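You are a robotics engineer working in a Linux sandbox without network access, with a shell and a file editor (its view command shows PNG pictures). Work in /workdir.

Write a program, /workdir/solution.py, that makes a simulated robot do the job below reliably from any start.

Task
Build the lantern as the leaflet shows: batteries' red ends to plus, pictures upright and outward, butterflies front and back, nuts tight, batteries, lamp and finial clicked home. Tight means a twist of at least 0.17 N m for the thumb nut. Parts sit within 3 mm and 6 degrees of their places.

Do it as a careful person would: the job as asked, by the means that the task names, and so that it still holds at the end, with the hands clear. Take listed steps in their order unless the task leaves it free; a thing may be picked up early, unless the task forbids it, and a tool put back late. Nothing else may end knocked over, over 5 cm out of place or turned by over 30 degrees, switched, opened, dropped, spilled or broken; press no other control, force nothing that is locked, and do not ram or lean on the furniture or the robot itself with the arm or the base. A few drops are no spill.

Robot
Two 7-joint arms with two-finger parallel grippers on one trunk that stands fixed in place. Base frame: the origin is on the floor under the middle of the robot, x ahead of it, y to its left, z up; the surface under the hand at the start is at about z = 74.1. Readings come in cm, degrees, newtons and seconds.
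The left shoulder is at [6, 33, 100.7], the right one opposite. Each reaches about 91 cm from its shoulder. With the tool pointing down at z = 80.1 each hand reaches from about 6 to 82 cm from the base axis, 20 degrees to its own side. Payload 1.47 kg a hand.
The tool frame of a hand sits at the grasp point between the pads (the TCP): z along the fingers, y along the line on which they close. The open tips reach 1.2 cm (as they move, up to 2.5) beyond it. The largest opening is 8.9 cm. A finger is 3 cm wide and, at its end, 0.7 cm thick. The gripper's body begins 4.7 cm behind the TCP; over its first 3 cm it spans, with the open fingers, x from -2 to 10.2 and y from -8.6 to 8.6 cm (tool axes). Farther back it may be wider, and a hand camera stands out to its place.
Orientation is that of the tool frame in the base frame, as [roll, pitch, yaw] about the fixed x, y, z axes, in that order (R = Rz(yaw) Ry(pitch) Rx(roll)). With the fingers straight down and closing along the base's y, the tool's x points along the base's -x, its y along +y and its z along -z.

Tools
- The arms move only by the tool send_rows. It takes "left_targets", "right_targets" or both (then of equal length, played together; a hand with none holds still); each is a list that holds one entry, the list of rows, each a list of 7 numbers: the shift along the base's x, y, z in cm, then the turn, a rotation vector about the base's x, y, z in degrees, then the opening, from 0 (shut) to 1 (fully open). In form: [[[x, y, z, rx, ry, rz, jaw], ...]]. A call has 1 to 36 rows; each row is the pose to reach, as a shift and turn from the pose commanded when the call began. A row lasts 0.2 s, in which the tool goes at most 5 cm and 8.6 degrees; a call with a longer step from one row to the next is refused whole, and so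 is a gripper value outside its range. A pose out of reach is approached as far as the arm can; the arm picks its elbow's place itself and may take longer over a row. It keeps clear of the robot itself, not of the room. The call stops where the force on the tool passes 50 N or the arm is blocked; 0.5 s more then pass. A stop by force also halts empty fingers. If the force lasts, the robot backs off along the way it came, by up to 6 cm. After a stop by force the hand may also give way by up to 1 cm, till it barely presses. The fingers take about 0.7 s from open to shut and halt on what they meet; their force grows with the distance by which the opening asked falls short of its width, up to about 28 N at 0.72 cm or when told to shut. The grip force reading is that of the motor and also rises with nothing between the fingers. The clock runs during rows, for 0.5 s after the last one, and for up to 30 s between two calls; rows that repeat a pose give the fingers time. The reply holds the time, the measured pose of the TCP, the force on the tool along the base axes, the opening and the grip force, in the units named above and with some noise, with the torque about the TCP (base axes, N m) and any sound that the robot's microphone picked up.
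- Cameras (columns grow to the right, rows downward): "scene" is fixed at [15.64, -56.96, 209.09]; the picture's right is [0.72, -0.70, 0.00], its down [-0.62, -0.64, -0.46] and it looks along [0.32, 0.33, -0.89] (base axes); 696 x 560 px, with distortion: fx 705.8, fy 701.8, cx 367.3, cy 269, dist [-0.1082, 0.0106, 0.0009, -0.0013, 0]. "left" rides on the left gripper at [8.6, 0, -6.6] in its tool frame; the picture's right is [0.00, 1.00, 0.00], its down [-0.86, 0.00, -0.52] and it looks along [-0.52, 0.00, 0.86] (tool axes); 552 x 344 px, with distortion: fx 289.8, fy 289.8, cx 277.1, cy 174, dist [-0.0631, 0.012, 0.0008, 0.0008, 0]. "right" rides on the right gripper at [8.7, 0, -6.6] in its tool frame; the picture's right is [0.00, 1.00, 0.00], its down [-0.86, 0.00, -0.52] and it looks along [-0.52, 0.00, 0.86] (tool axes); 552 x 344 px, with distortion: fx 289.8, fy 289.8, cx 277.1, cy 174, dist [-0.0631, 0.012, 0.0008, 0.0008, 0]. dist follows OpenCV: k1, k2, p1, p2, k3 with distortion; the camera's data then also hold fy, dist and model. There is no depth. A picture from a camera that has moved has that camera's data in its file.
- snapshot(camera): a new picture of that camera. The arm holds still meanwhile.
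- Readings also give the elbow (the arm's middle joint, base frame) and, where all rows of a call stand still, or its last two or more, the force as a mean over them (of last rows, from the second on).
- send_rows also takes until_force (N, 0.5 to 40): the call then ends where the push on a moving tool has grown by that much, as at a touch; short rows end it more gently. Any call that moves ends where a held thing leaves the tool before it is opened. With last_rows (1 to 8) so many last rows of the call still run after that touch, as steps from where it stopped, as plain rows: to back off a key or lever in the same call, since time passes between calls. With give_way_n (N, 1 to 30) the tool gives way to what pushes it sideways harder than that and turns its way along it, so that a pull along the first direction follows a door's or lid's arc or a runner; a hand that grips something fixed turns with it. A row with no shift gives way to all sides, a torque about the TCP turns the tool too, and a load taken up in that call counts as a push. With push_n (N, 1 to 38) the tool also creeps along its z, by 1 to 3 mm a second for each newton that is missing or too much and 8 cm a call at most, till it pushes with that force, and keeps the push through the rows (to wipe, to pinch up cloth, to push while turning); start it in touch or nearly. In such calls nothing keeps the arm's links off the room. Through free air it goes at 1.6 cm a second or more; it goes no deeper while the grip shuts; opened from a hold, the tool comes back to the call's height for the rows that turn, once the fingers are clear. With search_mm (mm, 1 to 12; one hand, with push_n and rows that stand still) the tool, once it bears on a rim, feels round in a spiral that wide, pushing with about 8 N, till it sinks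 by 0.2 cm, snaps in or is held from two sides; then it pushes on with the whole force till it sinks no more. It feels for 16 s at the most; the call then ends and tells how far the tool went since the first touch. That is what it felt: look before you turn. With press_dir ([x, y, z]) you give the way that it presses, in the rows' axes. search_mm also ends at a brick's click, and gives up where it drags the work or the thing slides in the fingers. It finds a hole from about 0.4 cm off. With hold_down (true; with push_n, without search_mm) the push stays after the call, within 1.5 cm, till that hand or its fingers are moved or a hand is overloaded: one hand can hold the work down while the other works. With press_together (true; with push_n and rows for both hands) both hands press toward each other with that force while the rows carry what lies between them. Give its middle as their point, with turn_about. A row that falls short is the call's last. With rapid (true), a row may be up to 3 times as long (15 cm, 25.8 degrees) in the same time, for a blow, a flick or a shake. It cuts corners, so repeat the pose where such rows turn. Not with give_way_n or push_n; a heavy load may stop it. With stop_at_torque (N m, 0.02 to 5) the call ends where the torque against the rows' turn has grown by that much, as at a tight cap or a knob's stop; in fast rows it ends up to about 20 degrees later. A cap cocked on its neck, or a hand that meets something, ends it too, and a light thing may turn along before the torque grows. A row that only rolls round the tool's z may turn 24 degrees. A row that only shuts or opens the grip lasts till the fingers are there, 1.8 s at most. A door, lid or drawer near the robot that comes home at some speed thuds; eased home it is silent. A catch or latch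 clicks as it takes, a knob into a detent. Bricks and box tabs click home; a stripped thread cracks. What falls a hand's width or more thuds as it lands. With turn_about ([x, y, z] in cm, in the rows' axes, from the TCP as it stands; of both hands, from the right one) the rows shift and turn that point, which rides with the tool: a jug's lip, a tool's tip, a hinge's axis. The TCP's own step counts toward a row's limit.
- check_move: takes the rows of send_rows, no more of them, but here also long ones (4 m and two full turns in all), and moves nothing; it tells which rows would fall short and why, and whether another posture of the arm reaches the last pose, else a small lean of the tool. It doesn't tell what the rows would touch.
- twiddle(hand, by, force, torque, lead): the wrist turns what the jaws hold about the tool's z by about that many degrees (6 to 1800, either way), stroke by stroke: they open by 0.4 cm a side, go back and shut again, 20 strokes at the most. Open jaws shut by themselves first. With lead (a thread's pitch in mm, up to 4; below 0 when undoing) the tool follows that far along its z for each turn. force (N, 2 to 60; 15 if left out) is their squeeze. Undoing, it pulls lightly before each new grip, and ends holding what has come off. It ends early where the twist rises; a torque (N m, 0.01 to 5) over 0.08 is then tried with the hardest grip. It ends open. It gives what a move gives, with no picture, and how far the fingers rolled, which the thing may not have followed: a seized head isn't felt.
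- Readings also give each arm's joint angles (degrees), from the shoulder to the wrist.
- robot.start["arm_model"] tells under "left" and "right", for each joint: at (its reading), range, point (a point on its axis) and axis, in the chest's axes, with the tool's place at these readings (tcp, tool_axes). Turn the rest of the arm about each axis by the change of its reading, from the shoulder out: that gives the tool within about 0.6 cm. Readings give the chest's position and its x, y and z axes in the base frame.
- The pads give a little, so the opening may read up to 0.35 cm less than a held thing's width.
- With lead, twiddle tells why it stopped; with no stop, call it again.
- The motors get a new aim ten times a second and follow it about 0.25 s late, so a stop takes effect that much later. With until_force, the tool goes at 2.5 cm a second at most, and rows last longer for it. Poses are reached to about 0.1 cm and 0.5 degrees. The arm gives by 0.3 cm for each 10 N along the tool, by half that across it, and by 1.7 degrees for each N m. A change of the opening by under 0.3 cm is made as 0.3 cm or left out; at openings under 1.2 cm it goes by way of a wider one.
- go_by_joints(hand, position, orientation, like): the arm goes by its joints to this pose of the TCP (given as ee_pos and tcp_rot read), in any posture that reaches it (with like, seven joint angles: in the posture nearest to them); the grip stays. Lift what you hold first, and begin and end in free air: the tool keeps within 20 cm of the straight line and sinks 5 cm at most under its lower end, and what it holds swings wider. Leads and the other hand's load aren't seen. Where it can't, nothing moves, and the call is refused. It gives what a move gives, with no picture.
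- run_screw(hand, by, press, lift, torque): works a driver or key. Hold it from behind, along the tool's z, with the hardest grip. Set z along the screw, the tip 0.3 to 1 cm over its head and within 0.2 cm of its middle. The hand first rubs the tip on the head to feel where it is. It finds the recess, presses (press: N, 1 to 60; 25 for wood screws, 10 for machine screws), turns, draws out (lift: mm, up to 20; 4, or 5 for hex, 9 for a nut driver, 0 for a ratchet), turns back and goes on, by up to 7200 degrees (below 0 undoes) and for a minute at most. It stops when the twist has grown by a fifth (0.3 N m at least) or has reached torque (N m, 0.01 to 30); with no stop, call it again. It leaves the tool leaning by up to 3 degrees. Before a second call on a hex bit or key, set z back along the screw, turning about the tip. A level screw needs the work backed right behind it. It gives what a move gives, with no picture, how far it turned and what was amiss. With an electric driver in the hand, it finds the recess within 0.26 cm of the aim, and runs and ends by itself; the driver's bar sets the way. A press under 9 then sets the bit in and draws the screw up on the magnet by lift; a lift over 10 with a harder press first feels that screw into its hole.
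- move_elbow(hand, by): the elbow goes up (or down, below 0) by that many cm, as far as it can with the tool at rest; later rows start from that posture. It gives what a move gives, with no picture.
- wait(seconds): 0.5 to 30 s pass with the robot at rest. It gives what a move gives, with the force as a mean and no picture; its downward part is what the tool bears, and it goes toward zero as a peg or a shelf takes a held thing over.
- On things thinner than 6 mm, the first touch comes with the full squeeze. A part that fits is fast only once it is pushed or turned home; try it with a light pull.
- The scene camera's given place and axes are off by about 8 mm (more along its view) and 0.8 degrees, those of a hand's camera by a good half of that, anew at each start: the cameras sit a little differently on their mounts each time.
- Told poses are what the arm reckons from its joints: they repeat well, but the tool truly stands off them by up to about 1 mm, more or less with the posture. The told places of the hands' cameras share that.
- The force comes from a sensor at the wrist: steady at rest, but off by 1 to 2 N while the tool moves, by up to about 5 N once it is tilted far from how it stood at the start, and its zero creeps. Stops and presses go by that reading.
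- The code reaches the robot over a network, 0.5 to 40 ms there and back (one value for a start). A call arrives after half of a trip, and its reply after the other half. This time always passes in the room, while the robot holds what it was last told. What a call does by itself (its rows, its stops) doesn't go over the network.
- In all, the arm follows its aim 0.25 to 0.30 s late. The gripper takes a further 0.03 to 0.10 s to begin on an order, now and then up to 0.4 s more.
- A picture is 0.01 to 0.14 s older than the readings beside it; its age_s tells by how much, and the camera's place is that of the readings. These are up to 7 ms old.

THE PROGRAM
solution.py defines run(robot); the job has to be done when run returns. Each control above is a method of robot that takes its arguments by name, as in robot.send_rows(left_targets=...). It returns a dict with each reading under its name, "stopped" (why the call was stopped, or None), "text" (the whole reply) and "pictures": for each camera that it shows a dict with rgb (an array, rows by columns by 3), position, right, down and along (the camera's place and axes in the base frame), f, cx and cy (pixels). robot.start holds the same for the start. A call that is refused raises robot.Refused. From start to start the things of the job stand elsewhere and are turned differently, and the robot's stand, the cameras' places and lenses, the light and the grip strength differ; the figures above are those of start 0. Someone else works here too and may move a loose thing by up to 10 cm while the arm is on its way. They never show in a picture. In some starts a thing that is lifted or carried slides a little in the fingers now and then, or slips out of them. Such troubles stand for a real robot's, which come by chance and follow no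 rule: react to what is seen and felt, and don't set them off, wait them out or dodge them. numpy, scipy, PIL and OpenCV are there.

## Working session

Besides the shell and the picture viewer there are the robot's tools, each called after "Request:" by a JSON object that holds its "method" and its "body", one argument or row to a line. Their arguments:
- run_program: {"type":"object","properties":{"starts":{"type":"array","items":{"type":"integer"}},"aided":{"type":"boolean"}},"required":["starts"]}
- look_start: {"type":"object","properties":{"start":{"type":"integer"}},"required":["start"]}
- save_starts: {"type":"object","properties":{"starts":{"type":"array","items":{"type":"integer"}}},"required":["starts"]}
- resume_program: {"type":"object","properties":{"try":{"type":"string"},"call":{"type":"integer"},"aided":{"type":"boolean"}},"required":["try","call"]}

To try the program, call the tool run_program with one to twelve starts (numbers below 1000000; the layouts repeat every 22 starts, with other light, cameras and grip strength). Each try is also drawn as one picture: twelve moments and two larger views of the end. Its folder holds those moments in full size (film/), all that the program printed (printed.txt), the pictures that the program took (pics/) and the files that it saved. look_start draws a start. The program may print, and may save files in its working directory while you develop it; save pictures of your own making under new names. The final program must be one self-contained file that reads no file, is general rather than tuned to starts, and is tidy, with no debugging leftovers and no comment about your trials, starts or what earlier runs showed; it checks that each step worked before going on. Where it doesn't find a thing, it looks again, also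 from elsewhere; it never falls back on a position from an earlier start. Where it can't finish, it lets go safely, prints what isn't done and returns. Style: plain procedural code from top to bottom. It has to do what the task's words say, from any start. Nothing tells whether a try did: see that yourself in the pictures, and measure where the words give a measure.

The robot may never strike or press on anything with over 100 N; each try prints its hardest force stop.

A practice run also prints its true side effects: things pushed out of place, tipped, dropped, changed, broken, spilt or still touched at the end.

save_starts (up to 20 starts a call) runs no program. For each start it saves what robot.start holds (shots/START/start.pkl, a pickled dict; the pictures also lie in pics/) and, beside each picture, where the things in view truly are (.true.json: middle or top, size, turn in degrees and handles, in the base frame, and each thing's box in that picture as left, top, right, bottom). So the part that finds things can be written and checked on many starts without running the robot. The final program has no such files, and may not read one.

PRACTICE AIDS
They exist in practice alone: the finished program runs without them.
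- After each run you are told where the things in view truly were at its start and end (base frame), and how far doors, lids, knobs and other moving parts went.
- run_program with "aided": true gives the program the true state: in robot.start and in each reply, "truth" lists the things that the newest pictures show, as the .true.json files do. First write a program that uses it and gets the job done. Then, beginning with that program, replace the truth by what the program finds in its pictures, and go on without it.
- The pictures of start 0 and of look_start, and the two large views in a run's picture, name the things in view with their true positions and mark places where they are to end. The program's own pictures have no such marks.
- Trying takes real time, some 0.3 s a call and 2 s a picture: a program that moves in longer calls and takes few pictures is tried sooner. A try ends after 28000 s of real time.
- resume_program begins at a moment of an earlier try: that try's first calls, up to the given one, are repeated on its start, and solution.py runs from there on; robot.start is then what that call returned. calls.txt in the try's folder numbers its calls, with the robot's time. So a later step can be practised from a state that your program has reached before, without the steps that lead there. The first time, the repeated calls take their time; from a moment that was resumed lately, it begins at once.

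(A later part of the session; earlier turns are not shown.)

Request:
{"method": "run_program", "body": {
  "starts": [112,113,114,115,116,117,118,119,120,121,122,123],
  "aided": true
}}

```text
start 112: the program ran to its end; ended at 850 s after 607 calls; force stops 0; side effects: none; picture: runs/029_start112/film.png
truly, at the start (base frame, cm): lantern base middle [65.7, -3.4, 80.7], turned -83.0 degrees; amber shade middle [54.0, -40.0, 76.9], turned 99.0 degrees; grooved post middle [59.1, 16.2, 78.9], turned -114.0 degrees; grooved post middle [66.3, 13.1, 78.9], turned -86.0 degrees; grooved post middle [67.0, 19.4, 78.9], turned -69.0 degrees; grooved post middle [63.0, 27.2, 78.9], turned -81.0 degrees; butterfly panel middle [74.9, 2.3, 79.3], turned -82.0 degrees; tulip panel middle [73.4, 12.8, 79.3], turned -82.0 degrees; butterfly panel middle [79.9, 13.7, 79.3], turned -82.0 degrees; tulip panel middle [81.4, 3.2, 79.3], turned -82.0 degrees; top frame middle [76.5, -19.4, 74.8], turned -78.0 degrees; lantern roof middle [79.1, -40.3, 76.9], turned -168.0 degrees; battery middle [70.8, 30.1, 75.0], turned 98.0 degrees; battery middle [49.9, -10.0, 75.0], turned -76.0 degrees; lamp unit middle [51.3, -21.9, 76.7], turned -154.0 degrees; thumb nut middle [63.5, -18.8, 75.0], turned -162.0 degrees
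truly, at the end (base frame, cm): lantern base middle [39.9, 3.8, 80.7], turned -90.0 degrees; amber shade middle [39.9, 3.8, 81.0], turned -175.0 degrees; grooved post middle [35.3, 8.3, 80.3], turned 90.0 degrees; grooved post middle [35.3, -0.9, 80.3], turned 90.0 degrees; grooved post middle [44.5, 8.4, 80.3], turned -180.0 degrees; grooved post middle [44.5, -0.9, 80.3], turned -180.0 degrees; butterfly panel middle [35.2, 3.7, 80.5], turned -90.0 degrees; tulip panel middle [39.9, -1.0, 80.5], turned 0.0 degrees; butterfly panel middle [44.6, 3.8, 80.5], turned 91.0 degrees; tulip panel middle [39.8, 8.4, 80.5], turned -179.0 degrees; top frame middle [40.0, 3.8, 85.4], turned -180.0 degrees; lantern roof middle [40.0, 3.8, 87.9], turned 102.0 degrees; lamp unit middle [39.9, 3.8, 78.5], turned -90.0 degrees; thumb nut middle [35.3, 8.4, 87.2], turned -42.0 degrees; thumb nut middle [44.5, -0.8, 87.2], turned 161.0 degrees; thumb nut middle [35.3, -0.8, 87.2], turned 68.0 degrees
The lantern is built.

start 113: the program ran to its end; ended at 759 s after 566 calls; force stops 0; side effects: none; picture: runs/029_start113/film.png
truly, at the start (base frame, cm): lantern base middle [62.1, 7.8, 80.7], turned -80.0 degrees; amber shade middle [73.8, -19.1, 76.9], turned 145.0 degrees; grooved post middle [54.9, 26.2, 78.9], turned -85.0 degrees; grooved post middle [46.4, 25.5, 78.9], turned -71.0 degrees; grooved post middle [58.9, 28.9, 78.9], turned -59.0 degrees; grooved post middle [52.6, 31.2, 78.9], turned -105.0 degrees; butterfly panel middle [72.1, 12.4, 79.2], turned -80.0 degrees; tulip panel middle [70.3, 22.9, 79.2], turned -80.0 degrees; butterfly panel middle [76.9, 24.0, 79.2], turned -80.0 degrees; tulip panel middle [78.6, 13.5,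 79.2], turned -80.0 degrees; top frame middle [75.6, -5.9, 74.8], turned -78.0 degrees; lantern roof middle [51.0, -34.3, 76.8], turned -162.0 degrees; battery middle [40.3, 12.9, 75.0], turned 51.0 degrees; battery middle [57.0, 42.2, 75.0], turned 79.0 degrees; lamp unit middle [58.9, -8.1, 76.7], turned 98.0 degrees; thumb nut middle [60.5, -15.3, 75.0], turned -118.0 degrees
truly, at the end (base frame, cm): lantern base middle [40.3, -3.9, 80.7], turned -89.0 degrees; amber shade middle [40.3, -4.0, 81.0], turned -138.0 degrees; grooved post middle [35.8, -8.6, 80.3], turned -179.0 degrees; grooved post middle [35.6, 0.6, 80.3], turned -89.0 degrees; grooved post middle [44.8, 0.8, 80.3], turned -90.0 degrees; grooved post middle [45.0, -8.4, 80.3], turned 1.0 degrees; butterfly panel middle [35.7, -4.0, 80.4], turned -89.0 degrees; tulip panel middle [40.4, -8.6, 80.4], turned 2.0 degrees; butterfly panel middle [45.0, -3.8, 80.4], turned 92.0 degrees; tulip panel middle [40.2, 0.8, 80.4], turned -179.0 degrees; top frame middle [40.4, -3.8, 85.4], turned -179.0 degrees; lantern roof middle [40.3, -3.8, 87.8], turned 111.0 degrees; lamp unit middle [40.3, -3.9, 78.5], turned -89.0 degrees; thumb nut middle [35.6, 0.6, 87.2], turned -177.0 degrees; thumb nut middle [45.0, -8.4, 87.2], turned -76.0 degrees; thumb nut middle [44.8, 0.8, 87.2], turned -65.0 degrees
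The lantern is built.

start 114: the program ran to its end; ended at 878 s after 630 calls; force stops 0; side effects: none; picture: runs/029_start114/film.png
truly, at the start (base frame, cm): lantern base middle [59.0, 3.9, 81.2], turned 176.0 degrees; amber shade middle [46.9, -5.9, 77.4], turned 16.0 degrees; grooved post middle [46.1, 15.1, 79.4], turned -114.0 degrees; grooved post middle [64.9, 14.9, 79.4], turned -115.0 degrees; grooved post middle [72.6, 28.3, 79.4], turned -125.0 degrees; grooved post middle [57.2, 33.7, 79.4], turned -80.0 degrees; butterfly panel middle [71.1, 9.3, 79.8], turned -95.0 degrees; tulip panel middle [72.0, 19.9, 79.8], turned -95.0 degrees; butterfly panel middle [78.6, 19.4, 79.8], turned -95.0 degrees; tulip panel middle [77.7, 8.8, 79.8], turned -95.0 degrees; top frame middle [70.9, -14.4, 75.3], turned -91.0 degrees; lantern roof middle [43.7, -27.1, 77.4], turned 60.0 degrees; battery middle [43.4, 8.2, 75.5], turned -105.0 degrees; battery middle [71.3, -2.9, 75.5], turned 157.0 degrees; lamp unit middle [57.0, -11.6, 77.2], turned -35.0 degrees; thumb nut middle [64.2, -23.3, 75.5], turned 87.0 degrees
truly, at the end (base frame, cm): lantern base middle [33.6, -1.8, 81.2], turned 177.0 degrees; amber shade middle [33.7, -1.8, 81.5], turned -123.0 degrees; grooved post middle [38.5, 2.6, 80.8], turned 177.0 degrees; grooved post middle [28.8, -6.2, 80.8], turned 178.0 degrees; grooved post middle [38.0, -6.7, 80.8], turned -94.0 degrees; grooved post middle [29.3, 3.0, 80.8], turned 177.0 degrees; butterfly panel middle [33.9, 2.9, 81.0], turned 177.0 degrees; tulip panel middle [29.0, -1.6, 81.0], turned -93.0 degrees; butterfly panel middle [33.4, -6.4, 81.0], turned -3.0 degrees; tulip panel middle [38.3, -2.0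, 81.0], turned 87.0 degrees; top frame middle [33.7, -1.8, 85.9], turned -92.0 degrees; lantern roof middle [33.7, -1.7, 88.4], turned -122.0 degrees; lamp unit middle [33.6, -1.8, 79.0], turned 177.0 degrees; thumb nut middle [28.8, -6.2, 87.7], turned 25.0 degrees; thumb nut middle [29.2, 3.0, 87.7], turned 25.0 degrees; thumb nut middle [38.4, 2.6, 87.7], turned 8.0 degrees
Trying again, as the battery was not seen between the fingers.
Trying again, as the hand was stopped on its way across.
The lantern is built.

start 115: the program ran to its end; ended at 896 s after 629 calls; force stops 0; side effects: none; picture: runs/029_start115/film.png
truly, at the start (base frame, cm): lantern base middle [53.5, -10.9, 80.2], turned -24.0 degrees; amber shade middle [70.8, -13.4, 76.4], turned -153.0 degrees; grooved post middle [50.3, 9.2, 78.4], turned -131.0 degrees; grooved post middle [61.6, 13.2, 78.4], turned -118.0 degrees; grooved post middle [68.3, 19.9, 78.4], turned -101.0 degrees; grooved post middle [69.8, 24.2, 78.4], turned -103.0 degrees; butterfly panel middle [67.3, -2.5, 78.7], turned -90.0 degrees; tulip panel middle [67.3, 8.1, 78.7], turned -90.0 degrees; butterfly panel middle [73.9, 8.1, 78.7], turned -90.0 degrees; tulip panel middle [73.9, -2.5, 78.7], turned -90.0 degrees; top frame middle [71.5, -27.5, 74.3], turned -86.0 degrees; lantern roof middle [64.4, -49.8, 76.3], turned -171.0 degrees; battery middle [76.8, -12.1, 74.5], turned 106.0 degrees; battery middle [37.9, -12.8, 74.5], turned 66.0 degrees; lamp unit middle [46.5, -45.8, 76.2], turned -21.0 degrees; thumb nut middle [56.1, -23.0, 74.5], turned -15.0 degrees
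truly, at the end (base frame, cm): lantern base middle [36.0, 3.8, 80.2], turned -1.0 degrees; amber shade middle [36.0, 3.8, 80.5], turned -178.0 degrees; grooved post middle [31.3, -0.7, 79.8], turned -90.0 degrees; grooved post middle [40.5, -0.9, 79.8], turned 179.0 degrees; grooved post middle [40.7, 8.4, 79.8], turned 89.0 degrees; grooved post middle [31.5, 8.5, 79.8], turned 179.0 degrees; butterfly panel middle [35.9, -0.8, 79.9], turned -1.0 degrees; tulip panel middle [40.7, 3.7, 79.9], turned 89.0 degrees; butterfly panel middle [36.0, 8.5, 79.9], turned 179.0 degrees; tulip panel middle [31.3, 3.9, 79.9], turned -91.0 degrees; top frame middle [36.0, 3.9, 84.9], turned 179.0 degrees; lantern roof middle [36.1, 3.9, 87.3], turned -173.0 degrees; lamp unit middle [36.0, 3.8, 78.0], turned 179.0 degrees; thumb nut middle [40.5, -0.9, 86.7], turned -16.0 degrees; thumb nut middle [31.3, -0.7, 86.7], turned 42.0 degrees; thumb nut middle [40.7, 8.3, 86.7], turned -123.0 degrees
Trying again, as the roof slipped out.
The lantern is built.

start 116: the program ran to its end; ended at 808 s after 586 calls; force stops 0; side effects: none; picture: runs/029_start116/film.png
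truly, at the start (base frame, cm): lantern base middle [63.6, -9.3, 79.7], turned -99.0 degrees; amber shade middle [48.3, -49.9, 75.9], turned 13.0 degrees; grooved post middle [50.9, 9.3, 77.9], turned -128.0 degrees; grooved post middle [59.6, 20.1, 77.9], turned -135.0 degrees; grooved post middle [72.5, 11.4, 77.9], turned -84.0 degrees; grooved post middle [67.1, 22.5, 77.9], turned -75.0 degrees; butterfly panel middle [73.9, -7.6, 78.3], turned -100.0 degrees; tulip panel middle [75.8, 2.9, 78.3], turned -100.0 degrees; butterfly panel middle [82.3, 1.7, 78.3], turned -100.0 degrees; tulip panel middle [80.4, -8.7, 78.3], turned -100.0 degrees; top frame middle [72.7, -28.9, 73.8], turned -100.0 degrees; lantern roof middle [69.1, -51.3, 75.9], turned 169.0 degrees; battery middle [47.3, -21.2, 74.0], turned 122.0 degrees; battery middle [55.0, -20.5, 74.0], turned -64.0 degrees; lamp unit middle [49.7, -7.8, 75.7], turned -163.0 degrees; thumb nut middle [55.3, -33.0, 74.0], turned -100.0 degrees
truly, at the end (base frame, cm): lantern base middle [38.1, 4.0, 79.7], turned -90.0 degrees; amber shade middle [38.0, 4.0, 80.0], turned -77.0 degrees; grooved post middle [33.5, 8.6, 79.3], turned 180.0 degrees; grooved post middle [33.4, -0.6, 79.3], turned 0.0 degrees; grooved post middle [42.7, 8.6, 79.3], turned -179.0 degrees; grooved post middle [42.7, -0.6, 79.3], turned -90.0 degrees; butterfly panel middle [33.4, 4.0, 79.5], turned -90.0 degrees; tulip panel middle [38.1, -0.7, 79.5], turned 0.0 degrees; butterfly panel middle [42.7, 4.0, 79.5], turned 90.0 degrees; tulip panel middle [38.1, 8.6, 79.5], turned 179.0 degrees; top frame middle [38.1, 4.1, 84.4], turned 90.0 degrees; lantern roof middle [38.1, 4.1, 86.9], turned 79.0 degrees; lamp unit middle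 [38.1, 4.0, 77.5], turned 90.0 degrees
The lantern is built.

start 117: the program ran to its end; ended at 817 s after 569 calls; force stops 0; side effects: none; picture: runs/029_start117/film.png
truly, at the start (base frame, cm): lantern base middle [55.2, 3.3, 79.5], turned -132.0 degrees; amber shade middle [72.5, -12.6, 75.7], turned 12.0 degrees; grooved post middle [67.5, 32.0, 77.7], turned -115.0 degrees; grooved post middle [56.0, 31.5, 77.7], turned -78.0 degrees; grooved post middle [72.9, 34.1, 77.7], turned -106.0 degrees; grooved post middle [62.1, 38.1, 77.7], turned -98.0 degrees; butterfly panel middle [70.7, 10.4, 78.1], turned -83.0 degrees; tulip panel middle [69.3, 20.9, 78.1], turned -83.0 degrees; butterfly panel middle [75.8, 21.7, 78.1], turned -83.0 degrees; tulip panel middle [77.2, 11.2, 78.1], turned -83.0 degrees; top frame middle [81.7, -8.2, 73.6], turned -164.0 degrees; lantern roof middle [44.3, -17.5, 75.6], turned 20.0 degrees; battery middle [44.2, 21.3, 73.8], turned 71.0 degrees; battery middle [78.5, 38.1, 73.8], turned -147.0 degrees; lamp unit middle [57.4, -12.2, 75.5], turned 79.0 degrees; thumb nut middle [67.4, -14.3, 73.8], turned -63.0 degrees
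truly, at the end (base frame, cm): lantern base middle [55.2, 3.2, 79.5], turned -131.0 degrees; grooved post middle [61.6, 3.6, 79.1], turned -40.0 degrees; grooved post middle [48.7, 2.8, 79.1], turned 139.0 degrees; butterfly panel middle [51.6, 6.4, 79.3], turned -131.0 degrees; top frame middle [55.3, 3.2, 84.2], turned -131.0 degrees; lantern roof middle [55.3, 3.2, 86.6], turned -112.0 degrees; thumb nut middle [55.6, -3.3, 86.0], turned -122.0 degrees; thumb nut middle [54.7, 9.7, 86.0], turned -9.0 degrees; thumb nut middle [48.7, 2.8, 86.0], turned 25.0 degrees; thumb nut middle [61.6, 3.6, 86.0], turned 99.0 degrees; crystal finial middle [55.3, 3.2, 90.0], turned 71.0 degrees; resin pen middle [55.3, 49.9, 75.0], turned -78.0 degrees; resin pen middle [54.3, 54.6, 75.0], turned -78.0 degrees; pen rest middle [54.6, 54.7, 74.0], turned -78.0 degrees; resin pen middle [53.2, 59.4, 75.0], turned -78.0 degrees
The lantern is built.

start 118: the program ran to its end; ended at 961 s after 656 calls; force stops 0; side effects: none; picture: runs/029_start118/film.png
truly, at the start (base frame, cm): lantern base middle [38.8, -25.2, 80.2], turned 172.0 degrees; amber shade middle [49.6, -37.9, 76.4], turned 110.0 degrees; grooved post middle [74.3, 17.9, 78.4], turned -104.0 degrees; grooved post middle [73.6, 10.5, 78.4], turned -89.0 degrees; grooved post middle [68.9, 22.7, 78.4], turned -72.0 degrees; grooved post middle [72.5, 27.1, 78.4], turned -100.0 degrees; butterfly panel middle [68.5, -7.5, 78.7], turned -122.0 degrees; tulip panel middle [74.2, 1.4, 78.7], turned -122.0 degrees; butterfly panel middle [79.7, -2.1, 78.7], turned -122.0 degrees; tulip panel middle [74.1, -11.0, 78.7], turned -122.0 degrees; top frame middle [72.5, -24.7, 74.3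], turned 169.0 degrees; lantern roof middle [71.0, -44.6, 76.3], turned 106.0 degrees; battery middle [62.2, 26.3, 74.5], turned -52.0 degrees; battery middle [87.0, 22.4, 74.5], turned 135.0 degrees; lamp unit middle [51.1, 0.0, 76.2], turned -168.0 degrees; thumb nut middle [59.3, -14.5, 74.5], turned -85.0 degrees
truly, at the end (base frame, cm): lantern base middle [36.0, -1.9, 80.2], turned -180.0 degrees; amber shade middle [36.0, -1.8, 80.5], turned 121.0 degrees; grooved post middle [40.6, -6.5, 79.8], turned 0.0 degrees; grooved post middle [31.4, -6.5, 79.8], turned 90.0 degrees; grooved post middle [31.3, 2.7, 79.8], turned -180.0 degrees; grooved post middle [40.6, 2.8, 79.8], turned -180.0 degrees; butterfly panel middle [35.9, 2.8, 79.9], turned -179.0 degrees; tulip panel middle [31.3, -1.8, 79.9], turned -90.0 degrees; butterfly panel middle [35.9, -6.5, 79.9], turned 0.0 degrees; top frame middle [36.0, -1.8, 84.9], turned -89.0 degrees; lamp unit middle [36.0, -1.9, 78.0], turned 0.0 degrees; thumb nut middle [31.4, 2.7, 86.7], turned 94.0 degrees; thumb nut middle [40.6, -6.5, 86.7], turned 77.0 degrees; thumb nut middle [40.6, 2.7, 86.7], turned -169.0 degrees; resin pen middle [68.6, 41.3, 75.7], turned -98.0 degrees
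Trying again, as the finial was not seen in its place.
The lantern is built.

start 119: the program ran to its end; ended at 1341 s after 826 calls; force stops 0; side effects: none; picture: runs/029_start119/film.png
truly, at the start (base frame, cm): lantern base middle [43.4, 29.2, 79.4], turned 26.0 degrees; amber shade middle [70.0, -10.9, 75.6], turned -48.0 degrees; grooved post middle [64.1, 13.7, 77.6], turned -83.0 degrees; grooved post middle [57.0, 27.2, 77.6], turned -88.0 degrees; grooved post middle [60.8, 21.6, 77.6], turned -107.0 degrees; grooved post middle [61.3, 31.2, 77.6], turned -86.0 degrees; butterfly panel middle [68.7, 8.1, 78.0], turned -105.0 degrees; tulip panel middle [71.4, 18.3, 78.0], turned -105.0 degrees; butterfly panel middle [77.8, 16.7, 78.0], turned -105.0 degrees; tulip panel middle [75.1, 6.4, 78.0], turned -105.0 degrees; top frame middle [42.5, 2.2, 73.5], turned -163.0 degrees; lantern roof middle [64.5, -20.7, 75.5], turned -58.0 degrees; battery middle [63.1, -5.2, 73.7], turned -122.0 degrees; battery middle [42.5, 14.2, 73.7], turned -14.0 degrees; lamp unit middle [36.9, -12.4, 75.4], turned -170.0 degrees; thumb nut middle [55.0, -14.0, 73.7], turned -92.0 degrees
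truly, at the end (base frame, cm): lantern base middle [43.4, 29.2, 79.4], turned 23.0 degrees; grooved post middle [37.4, 31.6, 79.0], turned -67.0 degrees; grooved post middle [40.9, 23.1, 79.0], turned -157.0 degrees; grooved post middle [49.5, 26.7, 79.0], turned -157.0 degrees; grooved post middle [45.9, 35.2, 79.0], turned -68.0 degrees; butterfly panel middle [45.1, 24.8, 79.2], turned 23.0 degrees; tulip panel middle [39.1, 27.3, 79.2], turned -67.0 degrees; top frame middle [43.5, 29.1, 84.1], turned -68.0 degrees; lantern roof middle [43.5, 29.1, 86.5], turned -155.0 degrees; thumb nut middle [40.9, 23.2, 85.9], turned 54.0 degrees; thumb nut middle [45.9, 35.2, 85.9], turned 100.0 degrees; thumb nut middle [37.4, 31.6, 85.9], turned 71.0 degrees; thumb nut middle [49.4, 26.7, 85.9], turned -80.0 degrees; crystal finial middle [43.5, 29.1, 89.9], turned -31.0 degrees; resin pen middle [61.4, 42.7, 74.9], turned -94.0 degrees; resin pen middle [61.7, 47.5, 74.9], turned -94.0 degrees
Trying again, as the hand was stopped on its way up.
Trying again, as the hand was stopped on its way across.
Trying again, as the hand was stopped on its way across.
Trying again, as the nut slipped out.
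The lantern is built.

start 120: the program ran to its end; ended at 1024 s after 668 calls; force stops 0; side effects: none; picture: runs/029_start120/film.png
truly, at the start (base frame, cm): lantern base middle [52.1, 1.0, 81.0], turned 123.0 degrees; amber shade middle [70.1, -13.9, 77.2], turned -104.0 degrees; grooved post middle [64.0, 28.9, 79.2], turned -77.0 degrees; grooved post middle [57.8, 31.7, 79.2], turned -103.0 degrees; grooved post middle [54.6, 27.3, 79.2], turned -70.0 degrees; grooved post middle [48.6, 38.1, 79.2], turned -37.0 degrees; butterfly panel middle [74.9, 15.9, 79.6], turned -66.0 degrees; tulip panel middle [70.7, 25.6, 79.6], turned -66.0 degrees; butterfly panel middle [76.7, 28.2, 79.6], turned -66.0 degrees; tulip panel middle [81.0, 18.5, 79.6], turned -66.0 degrees; top frame middle [83.4, -3.3, 75.1], turned -75.0 degrees; lantern roof middle [74.9, -34.1, 77.1], turned 81.0 degrees; battery middle [43.4, 13.2, 75.3], turned -40.0 degrees; battery middle [75.1, 5.8, 75.3], turned 156.0 degrees; lamp unit middle [52.7, -16.6, 77.0], turned 1.0 degrees; thumb nut middle [64.9, -16.8, 75.3], turned -68.0 degrees
truly, at the end (base frame, cm): lantern base middle [42.0, 0.1, 81.0], turned 90.0 degrees; amber shade middle [42.1, 0.1, 81.3], turned 129.0 degrees; grooved post middle [37.5, -4.5, 80.6], turned 1.0 degrees; grooved post middle [37.5, 4.7, 80.6], turned 90.0 degrees; grooved post middle [46.7, -4.5, 80.6], turned -90.0 degrees; grooved post middle [46.6, 4.7, 80.6], turned -90.0 degrees; butterfly panel middle [46.7, 0.1, 80.8], turned 90.0 degrees; tulip panel middle [42.0, 4.8, 80.8], turned -180.0 degrees; butterfly panel middle [37.4, 0.0, 80.8], turned -90.0 degrees; tulip panel middle [42.1, -4.6, 80.8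], turned 0.0 degrees; top frame middle [42.1, 0.2, 85.7], turned 180.0 degrees; lantern roof middle [42.1, 0.1, 88.1], turned 171.0 degrees; lamp unit middle [42.0, 0.1, 78.8], turned -90.0 degrees; thumb nut middle [46.6, 4.7, 87.5], turned 66.0 degrees; thumb nut middle [46.6, -4.5, 87.5], turned -7.0 degrees; thumb nut middle [37.4, -4.5, 87.5], turned 161.0 degrees
Trying again, as the battery was not seen between the fingers.
Trying again, as the battery cannot be reached.
The lantern is built.

start 121: the program ran to its end; ended at 901 s after 643 calls; force stops 0; side effects: none; picture: runs/029_start121/film.png
truly, at the start (base frame, cm): lantern base middle [58.6, -5.8, 80.4], turned -96.0 degrees; amber shade middle [57.0, -28.8, 76.6], turned -102.0 degrees; grooved post middle [49.4, 12.9, 78.6], turned -100.0 degrees; grooved post middle [58.2, 20.1, 78.6], turned -100.0 degrees; grooved post middle [67.6, 23.0, 78.6], turned -69.0 degrees; grooved post middle [55.8, 28.2, 78.6], turned -81.0 degrees; butterfly panel middle [70.6, 4.2, 79.0], turned -102.0 degrees; tulip panel middle [72.8, 14.6, 79.0], turned -102.0 degrees; butterfly panel middle [79.3, 13.2, 79.0], turned -102.0 degrees; tulip panel middle [77.0, 2.8, 79.0], turned -102.0 degrees; top frame middle [73.8, -15.0, 74.5], turned -83.0 degrees; lantern roof middle [67.4, -39.9, 76.6], turned -82.0 degrees; battery middle [76.8, 30.7, 74.7], turned -138.0 degrees; battery middle [62.9, 20.4, 74.7], turned -92.0 degrees; lamp unit middle [38.1, -8.7, 76.4], turned -110.0 degrees; thumb nut middle [54.8, -23.7, 74.7], turned 138.0 degrees
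truly, at the end (base frame, cm): lantern base middle [35.9, 7.8, 80.4], turned -90.0 degrees; amber shade middle [35.9, 7.8, 80.7], turned 124.0 degrees; grooved post middle [31.3, 12.4, 80.0], turned 90.0 degrees; grooved post middle [31.3, 3.2, 80.0], turned -179.0 degrees; grooved post middle [40.5, 12.4, 80.0], turned 89.0 degrees; grooved post middle [40.5, 3.2, 80.0], turned 90.0 degrees; butterfly panel middle [31.2, 7.8, 80.2], turned -90.0 degrees; tulip panel middle [36.0, 3.1, 80.2], turned 0.0 degrees; butterfly panel middle [40.5, 7.7, 80.2], turned 90.0 degrees; tulip panel middle [35.9, 12.4, 80.2], turned 179.0 degrees; top frame middle [35.9, 7.9, 85.1], turned 180.0 degrees; lantern roof middle [35.9, 8.0, 87.6], turned -172.0 degrees; lamp unit middle [35.9, 7.8, 78.2], turned 90.0 degrees; thumb nut middle [31.3, 12.4, 86.9], turned 48.0 degrees; thumb nut middle [40.5, 3.2, 86.9], turned -123.0 degrees; thumb nut middle [31.3, 3.2, 86.9], turned -41.0 degrees
Trying again, as the hand was stopped on its way down.
The lantern is built.

start 122: the program ran to its end; ended at 957 s after 670 calls; force stops 0; side effects: none; picture: runs/029_start122/film.png
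truly, at the start (base frame, cm): lantern base middle [48.5, -26.1, 79.8], turned 59.0 degrees; amber shade middle [61.2, -46.2, 76.0], turned -32.0 degrees; grooved post middle [68.0, 1.7, 78.0], turned -87.0 degrees; grooved post middle [57.3, 6.0, 78.0], turned -84.0 degrees; grooved post middle [62.4, 4.6, 78.0], turned -109.0 degrees; grooved post middle [69.5, 15.2, 78.0], turned -124.0 degrees; butterfly panel middle [77.7, -13.4, 78.3], turned -100.0 degrees; tulip panel middle [79.6, -2.9, 78.3], turned -100.0 degrees; butterfly panel middle [86.1, -4.1, 78.3], turned -100.0 degrees; tulip panel middle [84.2, -14.5, 78.3], turned -100.0 degrees; top frame middle [77.5, -35.6, 73.9], turned -112.0 degrees; lantern roof middle [71.9, -48.5, 75.9], turned 86.0 degrees; battery middle [71.3, -23.4, 74.1], turned 4.0 degrees; battery middle [71.8, -16.6, 74.1], turned 120.0 degrees; lamp unit middle [60.0, -55.8, 75.8], turned -150.0 degrees; thumb nut middle [60.7, -30.7, 74.1], turned -71.0 degrees
truly, at the end (base frame, cm): lantern base middle [43.9, 2.5, 79.8], turned 60.0 degrees; grooved post middle [50.2, 4.2, 79.4], turned -120.0 degrees; tulip panel middle [46.2, 6.6, 79.5], turned 150.0 degrees; butterfly panel middle [39.8, 4.8, 79.5], turned -120.0 degrees; tulip panel middle [41.5, -1.5, 79.5], turned -30.0 degrees; top frame middle [43.9, 2.5, 84.5], turned 60.0 degrees; lantern roof middle [44.0, 2.6, 86.9], turned 146.0 degrees; thumb nut middle [50.2, 4.2, 86.3], turned -26.0 degrees; thumb nut middle [45.5, -3.8, 86.3], turned 1.0 degrees
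Trying again, as the post was not seen in its place.
Trying again, as the tulip has moved.
The lantern is built.

start 123: the program ran to its end; ended at 1008 s after 687 calls; force stops 0; side effects: none; picture: runs/029_start123/film.png
truly, at the start (base frame, cm): lantern base middle [61.1, -5.6, 80.7], turned 1.0 degrees; amber shade middle [50.0, -8.7, 76.9], turned -44.0 degrees; grooved post middle [66.0, 14.4, 78.9], turned -82.0 degrees; grooved post middle [53.1, 13.2, 78.9], turned -123.0 degrees; grooved post middle [61.7, 15.8, 78.9], turned -57.0 degrees; grooved post middle [53.1, 22.7, 78.9], turned -54.0 degrees; butterfly panel middle [72.0, -4.6, 79.2], turned -89.0 degrees; tulip panel middle [71.8, 6.0, 79.2], turned -89.0 degrees; butterfly panel middle [78.4, 6.1, 79.2], turned -89.0 degrees; tulip panel middle [78.6, -4.5, 79.2], turned -89.0 degrees; top frame middle [76.3, -20.4, 74.8], turned -77.0 degrees; lantern roof middle [79.7, -35.2, 76.8], turned -86.0 degrees; battery middle [66.3, 21.9, 75.0], turned 21.0 degrees; battery middle [56.6, -21.7, 75.0], turned 146.0 degrees; lamp unit middle [44.2, 4.9, 76.7], turned 161.0 degrees; thumb nut middle [48.8, -22.1, 75.0], turned 144.0 degrees
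truly, at the end (base frame, cm): lantern base middle [32.0, 17.7, 80.7], turned 0.0 degrees; amber shade middle [32.0, 17.7, 81.0], turned 137.0 degrees; grooved post middle [27.5, 22.3, 80.3], turned 90.0 degrees; grooved post middle [27.4, 13.1, 80.3], turned 179.0 degrees; grooved post middle [36.6, 22.3, 80.3], turned -90.0 degrees; grooved post middle [36.7, 13.1, 80.3], turned 0.0 degrees; butterfly panel middle [32.0, 13.0, 80.4], turned -1.0 degrees; tulip panel middle [36.7, 17.6, 80.4], turned 90.0 degrees; butterfly panel middle [32.1, 22.3, 80.4], turned 180.0 degrees; tulip panel middle [27.5, 17.7, 80.4], turned -90.0 degrees; top frame middle [32.0, 17.8, 85.4], turned 90.0 degrees; lantern roof middle [32.1, 17.8, 87.8], turned -85.0 degrees; thumb nut middle [27.4, 13.1, 87.2], turned 145.0 degrees; thumb nut middle [36.6, 13.1, 87.2], turned -108.0 degrees; thumb nut middle [36.7, 22.3, 87.2], turned -55.0 degrees; thumb nut middle [27.5, 22.3, 87.2], turned -123.0 degrees
Trying again, as the battery was not seen between the fingers.
The lantern is built.
```

```bash
cd /workdir && for r in 114 119 121; do echo == $r; grep -n -B5 "TROUBLE the hand was stopped" runs/029_start$r/trace.txt | cut -c1-330; done
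```

```text
== 114
296-   .269 send l  [64.8 14.94 84.09] F [-0.4 -0.9 0.0] T [0.13 -0.05 0.0] o 2.2
297-   .270 send l  [64.78 14.98 87.08] F [-0.2 -0.7 -0.7] T [0.1 -0.04 0.0] o 2.2
298-   .271 send l  [64.81 14.94 99.79] F [-0.1 -0.8 -0.7] T [0.12 -0.03 0.0] o 2.2
299-   .272 go_b l  [61.25 10.09 100.27] F [0.0 -0.4 -0.4] T [0.06 -0.01 0.0] o 2.2
300-   .273 go_b l  [57.6 6.11 100.63] F [0.0 -0.8 0.0] T [0.12 -0.01 0.0] o 0.0 heard: thud stopped (left hand): the held thing left the tool; the commanded pose is now the measured one
301:#273 t418 TROUBLE the hand was stopped on its way across
== 119
227-#206 t318 near post 0.87 0.87 [0.02 -0.0 0.0 -0.0 0.0 -0.15]
228-   .207 send l {'until_force': 6} [64.08 13.67 82.35] F [0.3 0.2 0.2] T [-0.03 0.06 0.0] o 3.8
229-   .208 send l  [64.06 13.66 82.34] F [0.3 0.1 0.1] T [-0.02 0.06 0.0] o 2.21
230-   .209 send l  [64.06 13.71 85.36] F [0.3 0.0 -0.3] T [-0.01 0.06 -0.01] o 2.21
231-   .210 send l  [64.09 13.63 91.87] F [0.3 0.1 0.7] T [-0.03 0.06 0.0] o 0.0 stopped in row 4 (left hand): the held thing left the tool; the commanded pose is now the measured one
232:#210 t324 TROUBLE the hand was stopped on its way up
--
429-   .382 send l  [74.7 6.53 98.04] F [-0.1 0.3 -0.6] T [-0.05 -0.02 0.0] o 7.85
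430-   .383 go_b l  [72.24 9.2 100.94] F [-0.1 -0.1 -0.5] T [0.02 -0.01 -0.01] o 7.85
431-   .384 go_b l  [68.93 12.03 103.25] F [0.0 0.2 -0.3] T [-0.01 -0.01 0.0] o 7.85
432-   .385 go_b l  [64.88 14.82 104.71] F [-0.1 0.0 -0.1] T [0.01 0.0 0.01] o 7.85
433-   .386 go_b l  [60.2 17.46 105.32] F [-0.1 0.1 -0.2] T [-0.01 -0.02 0.01] o 0.56 heard: thud stopped (left hand): the held thing left the tool; the commanded pose is now the measured one
434:#386 t639 TROUBLE the hand was stopped on its way across
--
470-   .421 go_b l  [60.13 19.57 82.95] F [0.0 0.2 -0.3] T [-0.04 0.01 0.0] o 7.85
471-   .422 go_b l  [59.29 13.33 82.84] F [0.1 0.3 -0.2] T [-0.04 0.02 0.0] o 7.85
472-   .423 go_b l  [57.76 7.31 82.67] F [0.4 0.3 -0.7] T [-0.05 0.06 0.0] o 7.85
473-   .424 go_b l  [55.61 1.35 82.7] F [-0.1 0.3 -0.3] T [-0.04 -0.03 0.0] o 7.85
474-   .425 go_b l  [52.86 -4.15 82.68] F [-0.2 0.2 0.2] T [-0.02 -0.01 -0.01] o 1.65 stopped (left hand): the held thing left the tool; the commanded pose is now the measured one
475:#425 t724 TROUBLE the hand was stopped on its way across
== 121
490-   .439 go_b r  [50.64 5.91 94.51] F [0.3 -0.4 -1.2] T [0.08 -0.01 -0.01] o 3.13
491-   .440 go_b r  [45.9 8.68 94.41] F [-0.2 0.1 -1.3] T [0.03 -0.07 -0.01] o 3.13
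492-   .441 go_b r  [40.97 10.74 94.29] F [-0.5 0.1 -1.4] T [0.04 -0.11 -0.02] o 3.13
493-   .442 go_b r  [35.94 12.3 93.98] F [-0.9 -0.4 -1.3] T [0.1 -0.12 -0.01] o 3.13
494-   .443 send r  [35.91 12.3 91.85] F [-0.4 -0.1 -0.3] T [0.05 -0.08 -0.01] o 0.0 stopped in row 2 (right hand): the held thing left the tool; the commanded pose is now the measured one
495:#443 t658 TROUBLE the hand was stopped on its way down
```

```bash
cd /workdir && cat src/45*.py
```

```text
# ---------------------------------------------------------------- moving the arms
# A step that goes wrong raises RuntimeError, and the job then looks again and tries anew.

def tool_of(shop, hand):
    tool = shift(*shop["reply"][hand + "_ee_pos"])
    tool[:3, :3] = Rotation.from_euler("xyz", shop["reply"][hand + "_tcp_rot"], degrees=True).as_matrix()
    return tool


def joints_of(shop, hand):
    return np.array(shop["reply"][hand + "_joint angles"])


def opening_of(shop, hand):
    return shop["reply"][hand + "_opening"]


def send(shop, hand, steps, **options):
    """Plays rows of shifts and turns with the grip as it is set. Returns whether they ran to their end."""
    rows = [[*map(float, step), min(shop[hand]["jaw"] / FULL_OPENING, 1.0)] for step in steps]
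    shop["reply"] = shop["robot"].send_rows(**{hand + "_targets": [rows]}, **options)
    shop["clicked"] |= "snap" in (shop["reply"].get("heard") or "")
    require("leant" not in shop["reply"]["text"], "the arm touched something")
    return not shop["reply"]["stopped"] and "out of reach" not in shop["reply"]["text"]


def move(shop, hand, target, speed=10.0, **options):
    """Moves the tool in a straight line. Returns whether it got there."""
    while True:
        step = step_between(tool_of(shop, hand), target)
        count = int(max(length(step[:3]) / (0.2 * speed), length(step[3:]) / 7)) + 1
        arrived = send(shop, hand, [step * row / count for row in range(1, min(count, 36) + 1)], **options)
        if count <= 36 or not arrived:
            return arrived


def lift(shop, hand, height, speed=10.0, **options):
    return move(shop, hand, shift(z=height) @ tool_of(shop, hand), speed, **options)


def push_down(shop, hand, force, twists=(0,) * 5, **options):
    send(shop, hand, [[0, 0, 0, 0, 0, twist] for twist in twists], push_n=force, press_dir=[0, 0, -1], **options)


def ease_off(shop, hand):
    """Takes back the way by which the arm gives under the force on the tool."""
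    send(shop, hand, [np.r_[np.multiply(shop["reply"][hand + "_force"], [0.015, 0.015, 0.03]), 0, 0, 0]])


def screw(shop, hand, angle, torque):
    """Turns what is between the fingers, and ends with them open. Returns whether the twist rose to the torque."""
    shop["reply"] = shop["robot"].twiddle(hand=hand, by=angle, force=25, torque=torque, lead=1.0)
    shop[hand]["jaw"] = opening_of(shop, hand)
    return "rose to the torque" in shop["reply"]["text"]


def set_opening(shop, hand, opening):
    if opening != shop[hand]["jaw"]:
        shop[hand]["jaw"] = opening
        send(shop, hand, [np.zeros(6)])


def look(shop, hand):
    picture = shop["robot"].snapshot(camera=hand)["pictures"][hand]
    return make_view(picture, tool_of(shop, hand), opening_of(shop, hand), shop[hand]["eye"])


def require(condition, trouble):
    if not condition:
        raise RuntimeError(trouble)


def holding(shop, hand):
    load = shop[hand]["load"]
    return load is not None and opening_of(shop, hand) > load["width"] / 2


def free_gap(shop, hand, tool, points):
    """How far the hand and its load are from the points when the tool is at a pose."""
    opening, load = opening_of(shop, hand), shop[hand]["load"]
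    gap = hand_gap(tool, hand_boxes(opening, max(opening, shop[hand]["jaw"])), points)
    return min(gap, load_gap(load["part"]["kind"], tool @ inverse(load["grip"]), points)) if load else gap


def raised(shop, hand, tool, level, points):
    """A pose at least as high as level from which a straight, free line leads down to tool, or None."""
    rise = level - tool[2, 3]
    if rise < 0.3:
        return tool
    inward = unit((shop[hand]["points"][0] - tool[:3, 3]) * [1, 1, 0])
    enough = min(free_gap(shop, hand, tool, points) - 0.05, 0.8)
    for slope in (0, 0.25, 0.6, 1.2):
        way = [shift(*(Z + slope * inward) * height) @ tool for height in np.linspace(rise, 0, int(rise / 1.5) + 1, endpoint=False)]
        if posture_for(shop, hand, way[0], points) is not None and all(free_gap(shop, hand, pose, points) > enough for pose in way):
            return way[0]
    return None


def swing_is_free(shop, hand, start, end, points, margin):
    """Whether the arm keeps a margin from the points and the table while its joints go evenly from start to end."""
    load = shop[hand]["load"]
    for joints in np.linspace(start, end, int(np.abs(end - start).max() / 5) + 8):
        tool = arm_shape(shop[hand], joints)[1]
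        lowest = min(body_height(tool, hand_boxes(0, FULL_OPENING)), tool[2, 3] - 3)
        if load:
            lowest = min(lowest, points_of({**load["part"], "pose": tool @ inverse(load["grip"])})[:, 2].min())
        if min(lowest - shop["table"], free_gap(shop, hand, tool, points), forearm_gap(shop[hand], joints, points)) < margin:
            return False
    return True


def swing(shop, hand, start, end, splits=3):
    """Takes the joints evenly from one posture to another. They go in pieces where the tool would stray far from a
    straight line, and with a load, which a long swing would carry too fast."""
    first, middle, last = [arm_shape(shop[hand], joints)[1] for joints in (start, (start + end) / 2, end)]
    gentle = not shop[hand]["load"] or length((last - first)[:3, 3]) < 8
    if gentle and length((middle - (first + last) / 2)[:3, 3]) < 12 and middle[2, 3] > min(first[2, 3], last[2, 3]) - 3:
        try:
            shop["reply"] = shop["robot"].go_by_joints(
                hand=hand, position=last[:3, 3].tolist(), like=end.tolist(),
                orientation=Rotation.from_matrix(last[:3, :3]).as_euler("xyz", degrees=True).tolist())
        except shop["robot"].Refused:
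            require(splits > 0, "the arm could not swing across")
        else:
            require(not shop["reply"]["stopped"], "the hand was stopped on its way across")
            return
    swing(shop, hand, start, (start + end) / 2, splits - 1)
    swing(shop, hand, (start + end) / 2, end, splits - 1)


def route(shop, hand, target):
    """A way up, across and down to a pose in free air, no higher than is needed to keep clear, or None: the poses
    and the postures between which the arm swings across."""
    arm, tool, points = shop[hand], tool_of(shop, hand), obstacles(shop, shop[hand]["load"] and shop[hand]["load"]["part"])
    for margin, level in itertools.product((2.5, 1.5), shop["table"] + np.arange(0, 50, 5)):
        up, over = raised(shop, hand, tool, level, points), raised(shop, hand, target, level, points)
        if up is None or over is None:
            continue
        starts, end = [joints_of(shop, hand)] if up is tool else postures(arm, up), posture_for(shop, hand, over, points)
        start = starts[np.argmin(length(starts - joints_of(shop, hand)))]
        if end is not None and swing_is_free(shop, hand, start, end, points, margin):
            return up, over, start, end
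    return None


def travel(shop, hand, target):
    """Goes up, across and down. The way is sought anew once the hand is up, as the arm picks its own posture there."""
    way, shop[hand]["parked"] = None, False
    for _ in range(2):
        way = route(shop, hand, target) or way
        require(way, "no free way was found")
        up, over, start, end = way
        if length((up - tool_of(shop, hand))[:3, 3]) < 0.25:
            break
        require(move(shop, hand, up), "the hand was stopped on its way up")
    swing(shop, hand, start, end)
    require(over is target or move(shop, hand, target), "the hand was stopped on its way down")


def park(shop, hand):
    if not shop[hand]["parked"]:
        travel(shop, hand, PARKED[hand])
        shop[hand]["parked"] = True


def hand_at_work(shop):
    return min(HANDS, key=lambda hand: shop[hand]["parked"])


def go_to(shop, hand, target, opening=0.0):
    """Travels with one hand, if need be by its parking place, once the other is out of the way.
    The fingers narrow before the way or widen after it."""
    park(shop, other_hand(hand))
    set_opening(shop, hand, min(opening, shop[hand]["jaw"]))
    if not route(shop, hand, target):
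        park(shop, hand)
    travel(shop, hand, target)
    set_opening(shop, hand, opening)
```

```bash
cd /workdir && grep -v '^   \.' runs/029_start120/trace.txt | cut -c1-220 | sed -n 1,60p | grep -n -i -A6 -B3 'trouble' | head -50; for r in 114 123; do echo == $r; grep -v '^   \.' runs/029_start$r/trace.txt | grep -B3 -A5 'between the fingers' | cut -c1-200; done
```

```text
18-#94 t162 === STEP 1.0 battery cpu 53.02
19-#94 t162 take battery left 11.71 tilt 10.04 10.0 1.4 [75.15 5.75 75.36]
20-#102 t190 near battery 0.75 0.04 [0.04 -0.18 0.0 0.0 0.0 0.64]
21:#102 t190 TROUBLE the battery was not seen between the fingers
22-#110 t206 lantern 0.23 [1.83 -3.6 0.06 -0.0 -0.0 0.08] 862.0
23-#110 t206 lantern 0.56 [-0.16 -4.04 0.03 0.0 0.0 -0.15] 862.0
24-#110 t206 lantern 0.56 [-2.17 -2.04 0.03 0.0 0.0 -0.15] 862.0
25-#110 t206 lantern 0.56 [-0.0 0.0 0.03 0.0 0.0 0.0] 861.0
26-#114 t221 candidate battery 0.0 [83.28 9.86 75.36] 90.0 0.91
27-#116 t223 confirm battery [83.2 9.92 75.35] 90.03 0.74
28:#116 t223 TROUBLE the battery cannot be reached
29-#123 t267 lantern 0.24 [2.02 -3.38 0.06 0.0 0.0 0.53] 861.0
30-#123 t267 lantern 0.54 [0.04 -4.0 0.01 0.0 0.0 -0.03] 861.0
31-#123 t267 lantern 0.55 [2.03 -1.99 0.01 0.0 0.0 -0.03] 861.0
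32-#123 t267 lantern 0.55 [-1.98 -0.01 0.01 0.0 0.0 -0.03] 861.0
33-#123 t267 lantern 0.55 [0.01 2.0 0.01 0.0 0.0 -0.03] 861.0
34-#123 t267 lantern 0.55 [-1.99 1.99 0.01 0.0 0.0 -0.03] 861.0
== 114
#74 t138 === STEP 0.0 battery cpu 51.34
#74 t138 take battery right 3.19 tilt 0.0 0.0 1.4 [43.47 8.3 75.5]
#81 t147 near battery 0.94 0.02 [0.15 0.2 0.0 -0.0 0.0 -0.1]
#81 t147 TROUBLE the battery was not seen between the fingers
#90 t163 lantern 0.18 [-2.81 -2.08 0.02 -0.0 0.0 0.04] 791.0
#90 t163 lantern 0.18 [-2.82 -0.08 0.02 -0.0 0.0 0.02] 791.0
#90 t163 lantern 0.18 [3.18 -0.04 0.02 -0.0 0.0 0.03] 791.0
#90 t163 lantern 0.36 [-3.9 -1.97 0.04 -0.0 0.0 1.53] 791.0
#90 t163 lantern 0.61 [-4.02 -0.03 0.02 -0.0 0.0 -0.01] 791.0
== 123
#78 t150 === STEP 0.0 battery cpu 61.99
#78 t150 take battery right 2.6 tilt 0.09 0.0 1.4 [56.57 -21.83 74.97]
#85 t159 near battery 0.88 0.0 [-0.01 0.08 0.0 -0.0 -0.0 -0.52]
#85 t159 TROUBLE the battery was not seen between the fingers
#95 t177 lantern 0.16 [-1.17 -0.0 0.02 -0.0 0.0 -0.12] 808.0
#95 t177 lantern 0.62 [4.03 2.0 0.01 -0.0 0.0 -0.09] 808.0
#95 t177 lantern 0.62 [0.0 0.0 0.01 -0.0 0.0 -0.01] 808.0
#103 t201 candidate battery 0.0 [51.48 -28.04 75.0] 90.09 0.86
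#109 t213 confirm battery [51.45 -28.05 74.97] 90.02 0.85
```

```bash
cd /workdir && awk '/#116 /{f=1} f{print} /STEP 2.0/{exit}' runs/029_start120/trace.txt | grep -v ' lantern ' | cut -c1-200 | head -70
```

```text
#116 t223 confirm battery [83.2 9.92 75.35] 90.03 0.74
#116 t223 TROUBLE the battery cannot be reached
   .117 send l  [70.55 9.79 94.64] F [0.7 0.0 0.7] T [0.0 0.15 -0.02] o 8.83
   .118 go_b l  [52.62 -6.17 102.1] F [0.4 -0.3 0.3] T [0.04 0.07 -0.01] o 8.83
   .120 go_b l  [29.85 -0.13 102.08] F [0.3 -0.1 0.2] T [0.02 0.04 0.01] o 8.83
   .122 go_b l  [42.08 12.1 102.09] F [0.6 -0.3 0.2] T [0.06 0.09 -0.01] o 8.83
   .124 go_b l  [68.49 9.92 93.55] F [0.2 -0.2 1.1] T [0.03 0.1 0.0] o 8.83
#125 t280 candidate battery 0.0 [83.3 9.89 75.35] 89.97 0.78
   .126 go_b l  [71.58 9.86 89.69] F [0.2 -0.1 1.0] T [0.01 0.1 0.0] o 8.83
#127 t281 confirm battery [83.25 9.91 75.35] 90.01 0.73
#127 t281 drag battery left 62.0 [81.76 9.09 78.56] [-4.68 -4.68 0.0]
   .128 send l  [71.57 9.83 89.76] F [0.2 0.0 0.9] T [0.0 0.1 -0.01] o 0.0
   .129 send l  [71.57 9.8 94.61] F [0.6 0.0 0.7] T [0.01 0.13 0.0] o 0.0
   .130 go_b l  [81.76 9.06 89.66] F [0.2 0.7 2.5] T [-0.21 0.32 -0.09] o 0.0
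   .131 send l  [81.77 9.06 81.66] F [0.4 0.5 2.8] T [-0.22 0.36 -0.05] o 0.0
   .132 send l {'until_force': 3} [81.78 9.07 78.52] F [0.2 0.4 2.8] T [-0.16 0.26 -0.06] o 0.0 stopped in row 13 (left hand): the force on the tool changed by as much as was asked; the commanded pose
   .133 send l {'push_n': 4, 'press_dir': [0, 0, -1]} [77.05 4.41 78.44] F [0.6 0.9 2.5] T [-0.22 0.35 -0.08] o 0.0
   .134 send l  [77.1 4.45 81.47] F [1.0 0.5 2.4] T [-0.19 0.35 -0.02] o 0.0
   .135 send l  [77.03 4.44 89.53] F [0.6 0.4 2.3] T [-0.18 0.33 -0.02] o 0.0
   .136 go_b l  [68.58 9.89 93.63] F [0.3 -0.3 0.6] T [0.05 0.09 0.01] o 0.0
   .137 send l  [68.56 9.84 93.61] F [0.4 0.0 0.7] T [0.0 0.1 -0.01] o 8.88
#138 t341 candidate battery 0.0 [78.22 6.18 75.36] 90.08 0.85
   .139 go_b l  [72.14 2.66 85.95] F [0.7 0.0 0.2] T [0.0 0.13 0.02] o 8.88
   .141 go_b l  [72.59 15.71 97.15] F [0.5 -0.7 0.0] T [0.11 0.08 -0.01] o 8.88
#142 t349 confirm battery [78.24 6.18 75.36] 90.36 0.65
#142 t349 take battery left 11.12 tilt 20.37 20.0 1.4 [78.24 6.18 75.37]
   .143 send l  [72.59 15.7 97.14] F [0.7 -0.7 0.1] T [0.11 0.11 -0.01] o 2.97
   .144 go_b l  [76.68 5.58 89.64] F [0.5 0.3 0.7] T [-0.04 0.11 0.0] o 2.97
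   .145 send l  [76.76 5.57 84.6] F [0.4 0.1 0.8] T [-0.03 0.1 0.0] o 2.97
   .147 send l  [77.54 5.99 79.56] F [0.2 0.0 0.8] T [-0.03 0.07 0.01] o 2.97
#148 t370 near battery 0.79 0.58 [-0.03 0.02 -0.0 -0.0 0.0 -1.22]
   .149 send l {'until_force': 6} [77.99 6.15 77.72] F [0.4 0.3 0.8] T [-0.05 0.09 -0.01] o 2.97
   .150 send l  [77.98 6.15 77.7] F [0.2 0.3 0.9] T [-0.06 0.08 -0.02] o 1.4
   .151 send l  [77.97 6.18 80.67] F [-0.3 0.4 0.4] T [-0.07 0.01 -0.03] o 1.4
   .152 send l  [74.61 7.32 94.65] F [0.5 0.4 0.1] T [-0.06 0.11 -0.01] o 1.4
   .153 go_b l  [68.34 9.25 90.28] F [0.3 0.1 0.0] T [-0.02 0.06 0.01] o 1.4
   .154 go_b l  [64.72 10.26 88.36] F [0.6 0.0 0.3] T [0.0 0.11 0.01] o 1.4
   .155 go_b l  [60.72 11.25 86.52] F [0.7 -0.5 -0.3] T [0.09 0.1 0.01] o 1.4
   .156 go_b l  [56.37 12.39 84.89] F [0.5 0.1 -0.3] T [-0.01 0.08 0.0] o 1.4
   .157 go_b l  [51.94 13.62 83.27] F [0.4 -0.6 -0.7] T [0.08 0.07 -0.02] o 1.4
   .158 go_b l  [47.18 14.79 81.92] F [0.4 -0.4 -0.3] T [0.07 0.06 -0.02] o 1.4
   .159 go_b l  [42.14 16.06 80.68] F [0.5 -0.4 0.2] T [0.06 0.05 -0.02] o 1.4
#160 t384 load battery 0.61 [0.01 0.03 -0.04 0.01 0.33 -0.29]
   .161 send l  [42.32 16.01 79.69] F [0.5 -0.2 -0.7] T [0.03 0.08 -0.01] o 1.4
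   .162 send l {'until_force': 6} [42.26 15.94 78.28] F [0.3 -1.0 -0.3] T [0.14 0.05 -0.06] o 1.4
   .163 send l {'until_force': 5} [42.27 15.96 77.67] F [0.3 -0.4 0.6] T [0.09 0.06 -0.03] o 1.4 stopped in row 7 (left hand): the force on the tool changed by as much as was asked; the commanded pose
#163 t388 set down -0.03
   .164 send l  [42.27 15.96 77.67] F [0.4 -0.6 0.1] T [0.09 0.05 -0.03] o 1.89
   .165 send l  [42.3 16.0 82.67] F [0.1 -0.4 -0.1] T [0.05 0.03 -0.02] o 1.89
#165 t390 take battery left 4.81 tilt 0.0 0.0 1.4 [42.0 16.0 75.36]
   .166 go_b l  [41.94 16.0 84.46] F [-0.1 -0.5 0.1] T [0.08 -0.01 -0.01] o 1.89
   .167 send l  [41.99 15.97 84.5] F [0.1 -0.6 0.0] T [0.1 0.01 -0.01] o 2.97
   .169 send l  [42.06 15.92 79.68] F [0.3 -0.2 0.2] T [0.02 0.05 0.0] o 2.97
#170 t394 near battery 0.85 0.69 [-0.01 -0.02 0.0 0.0 0.0 0.46]
   .171 send l {'until_force': 6} [42.09 15.94 77.56] F [0.3 -0.3 0.6] T [0.04 0.05 0.0] o 2.97
   .172 send l  [42.09 15.95 77.57] F [0.4 -0.1 0.7] T [0.03 0.07 0.0] o 1.4
   .173 send l  [42.02 15.96 80.52] F [0.5 -0.5 -0.3] T [0.08 0.07 0.0] o 1.4
   .174 send l  [42.06 15.92 94.64] F [0.4 -0.2 -0.4] T [0.03 0.06 0.0] o 1.4
   .175 go_b l  [42.14 8.04 94.91] F [0.6 -0.2 -0.1] T [0.03 0.1 0.0] o 1.4
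   .176 go_b l  [41.59 4.0 94.85] F [0.5 -0.2 -0.1] T [0.03 0.08 0.0] o 1.4
   .177 go_b l  [40.63 -0.08 94.59] F [0.7 0.0 -0.3] T [0.0 0.1 0.0] o 1.4
   .178 send l  [40.74 -0.06 92.75] F [0.2 -0.6 -0.1] T [0.09 0.03 0.0] o 1.4
#179 t406 load battery 0.61 [0.19 0.01 -0.24 0.0 -2.4 -0.22]
   .180 send l  [40.59 0.05 82.0] F [0.6 -0.1 -0.2] T [0.01 0.09 0.0] o 1.4
#181 t408 load battery 0.79 [-0.17 0.0 0.26 0.0 3.07 -0.06]
   .182 send l  [40.7 -0.01 81.88] F [0.5 -0.3 -0.1] T [0.04 0.06 0.0] o 1.4
   .183 send l {'until_force': 6} [40.68 -0.03 80.35] F [-1.3 0.7 3.9] T [0.06 0.06 -0.01] o 1.4
   .184 send l {'until_force': 5} [40.64 -0.01 80.16] F [0.1 -0.4 -0.1] T [0.03 0.02 -0.04] o 1.4 stopped in row 4 (left hand): the force on the tool changed by as much as was asked; the commanded pos
#184 t412 touch battery 0.51
#184 t412 in battery 0.51
```

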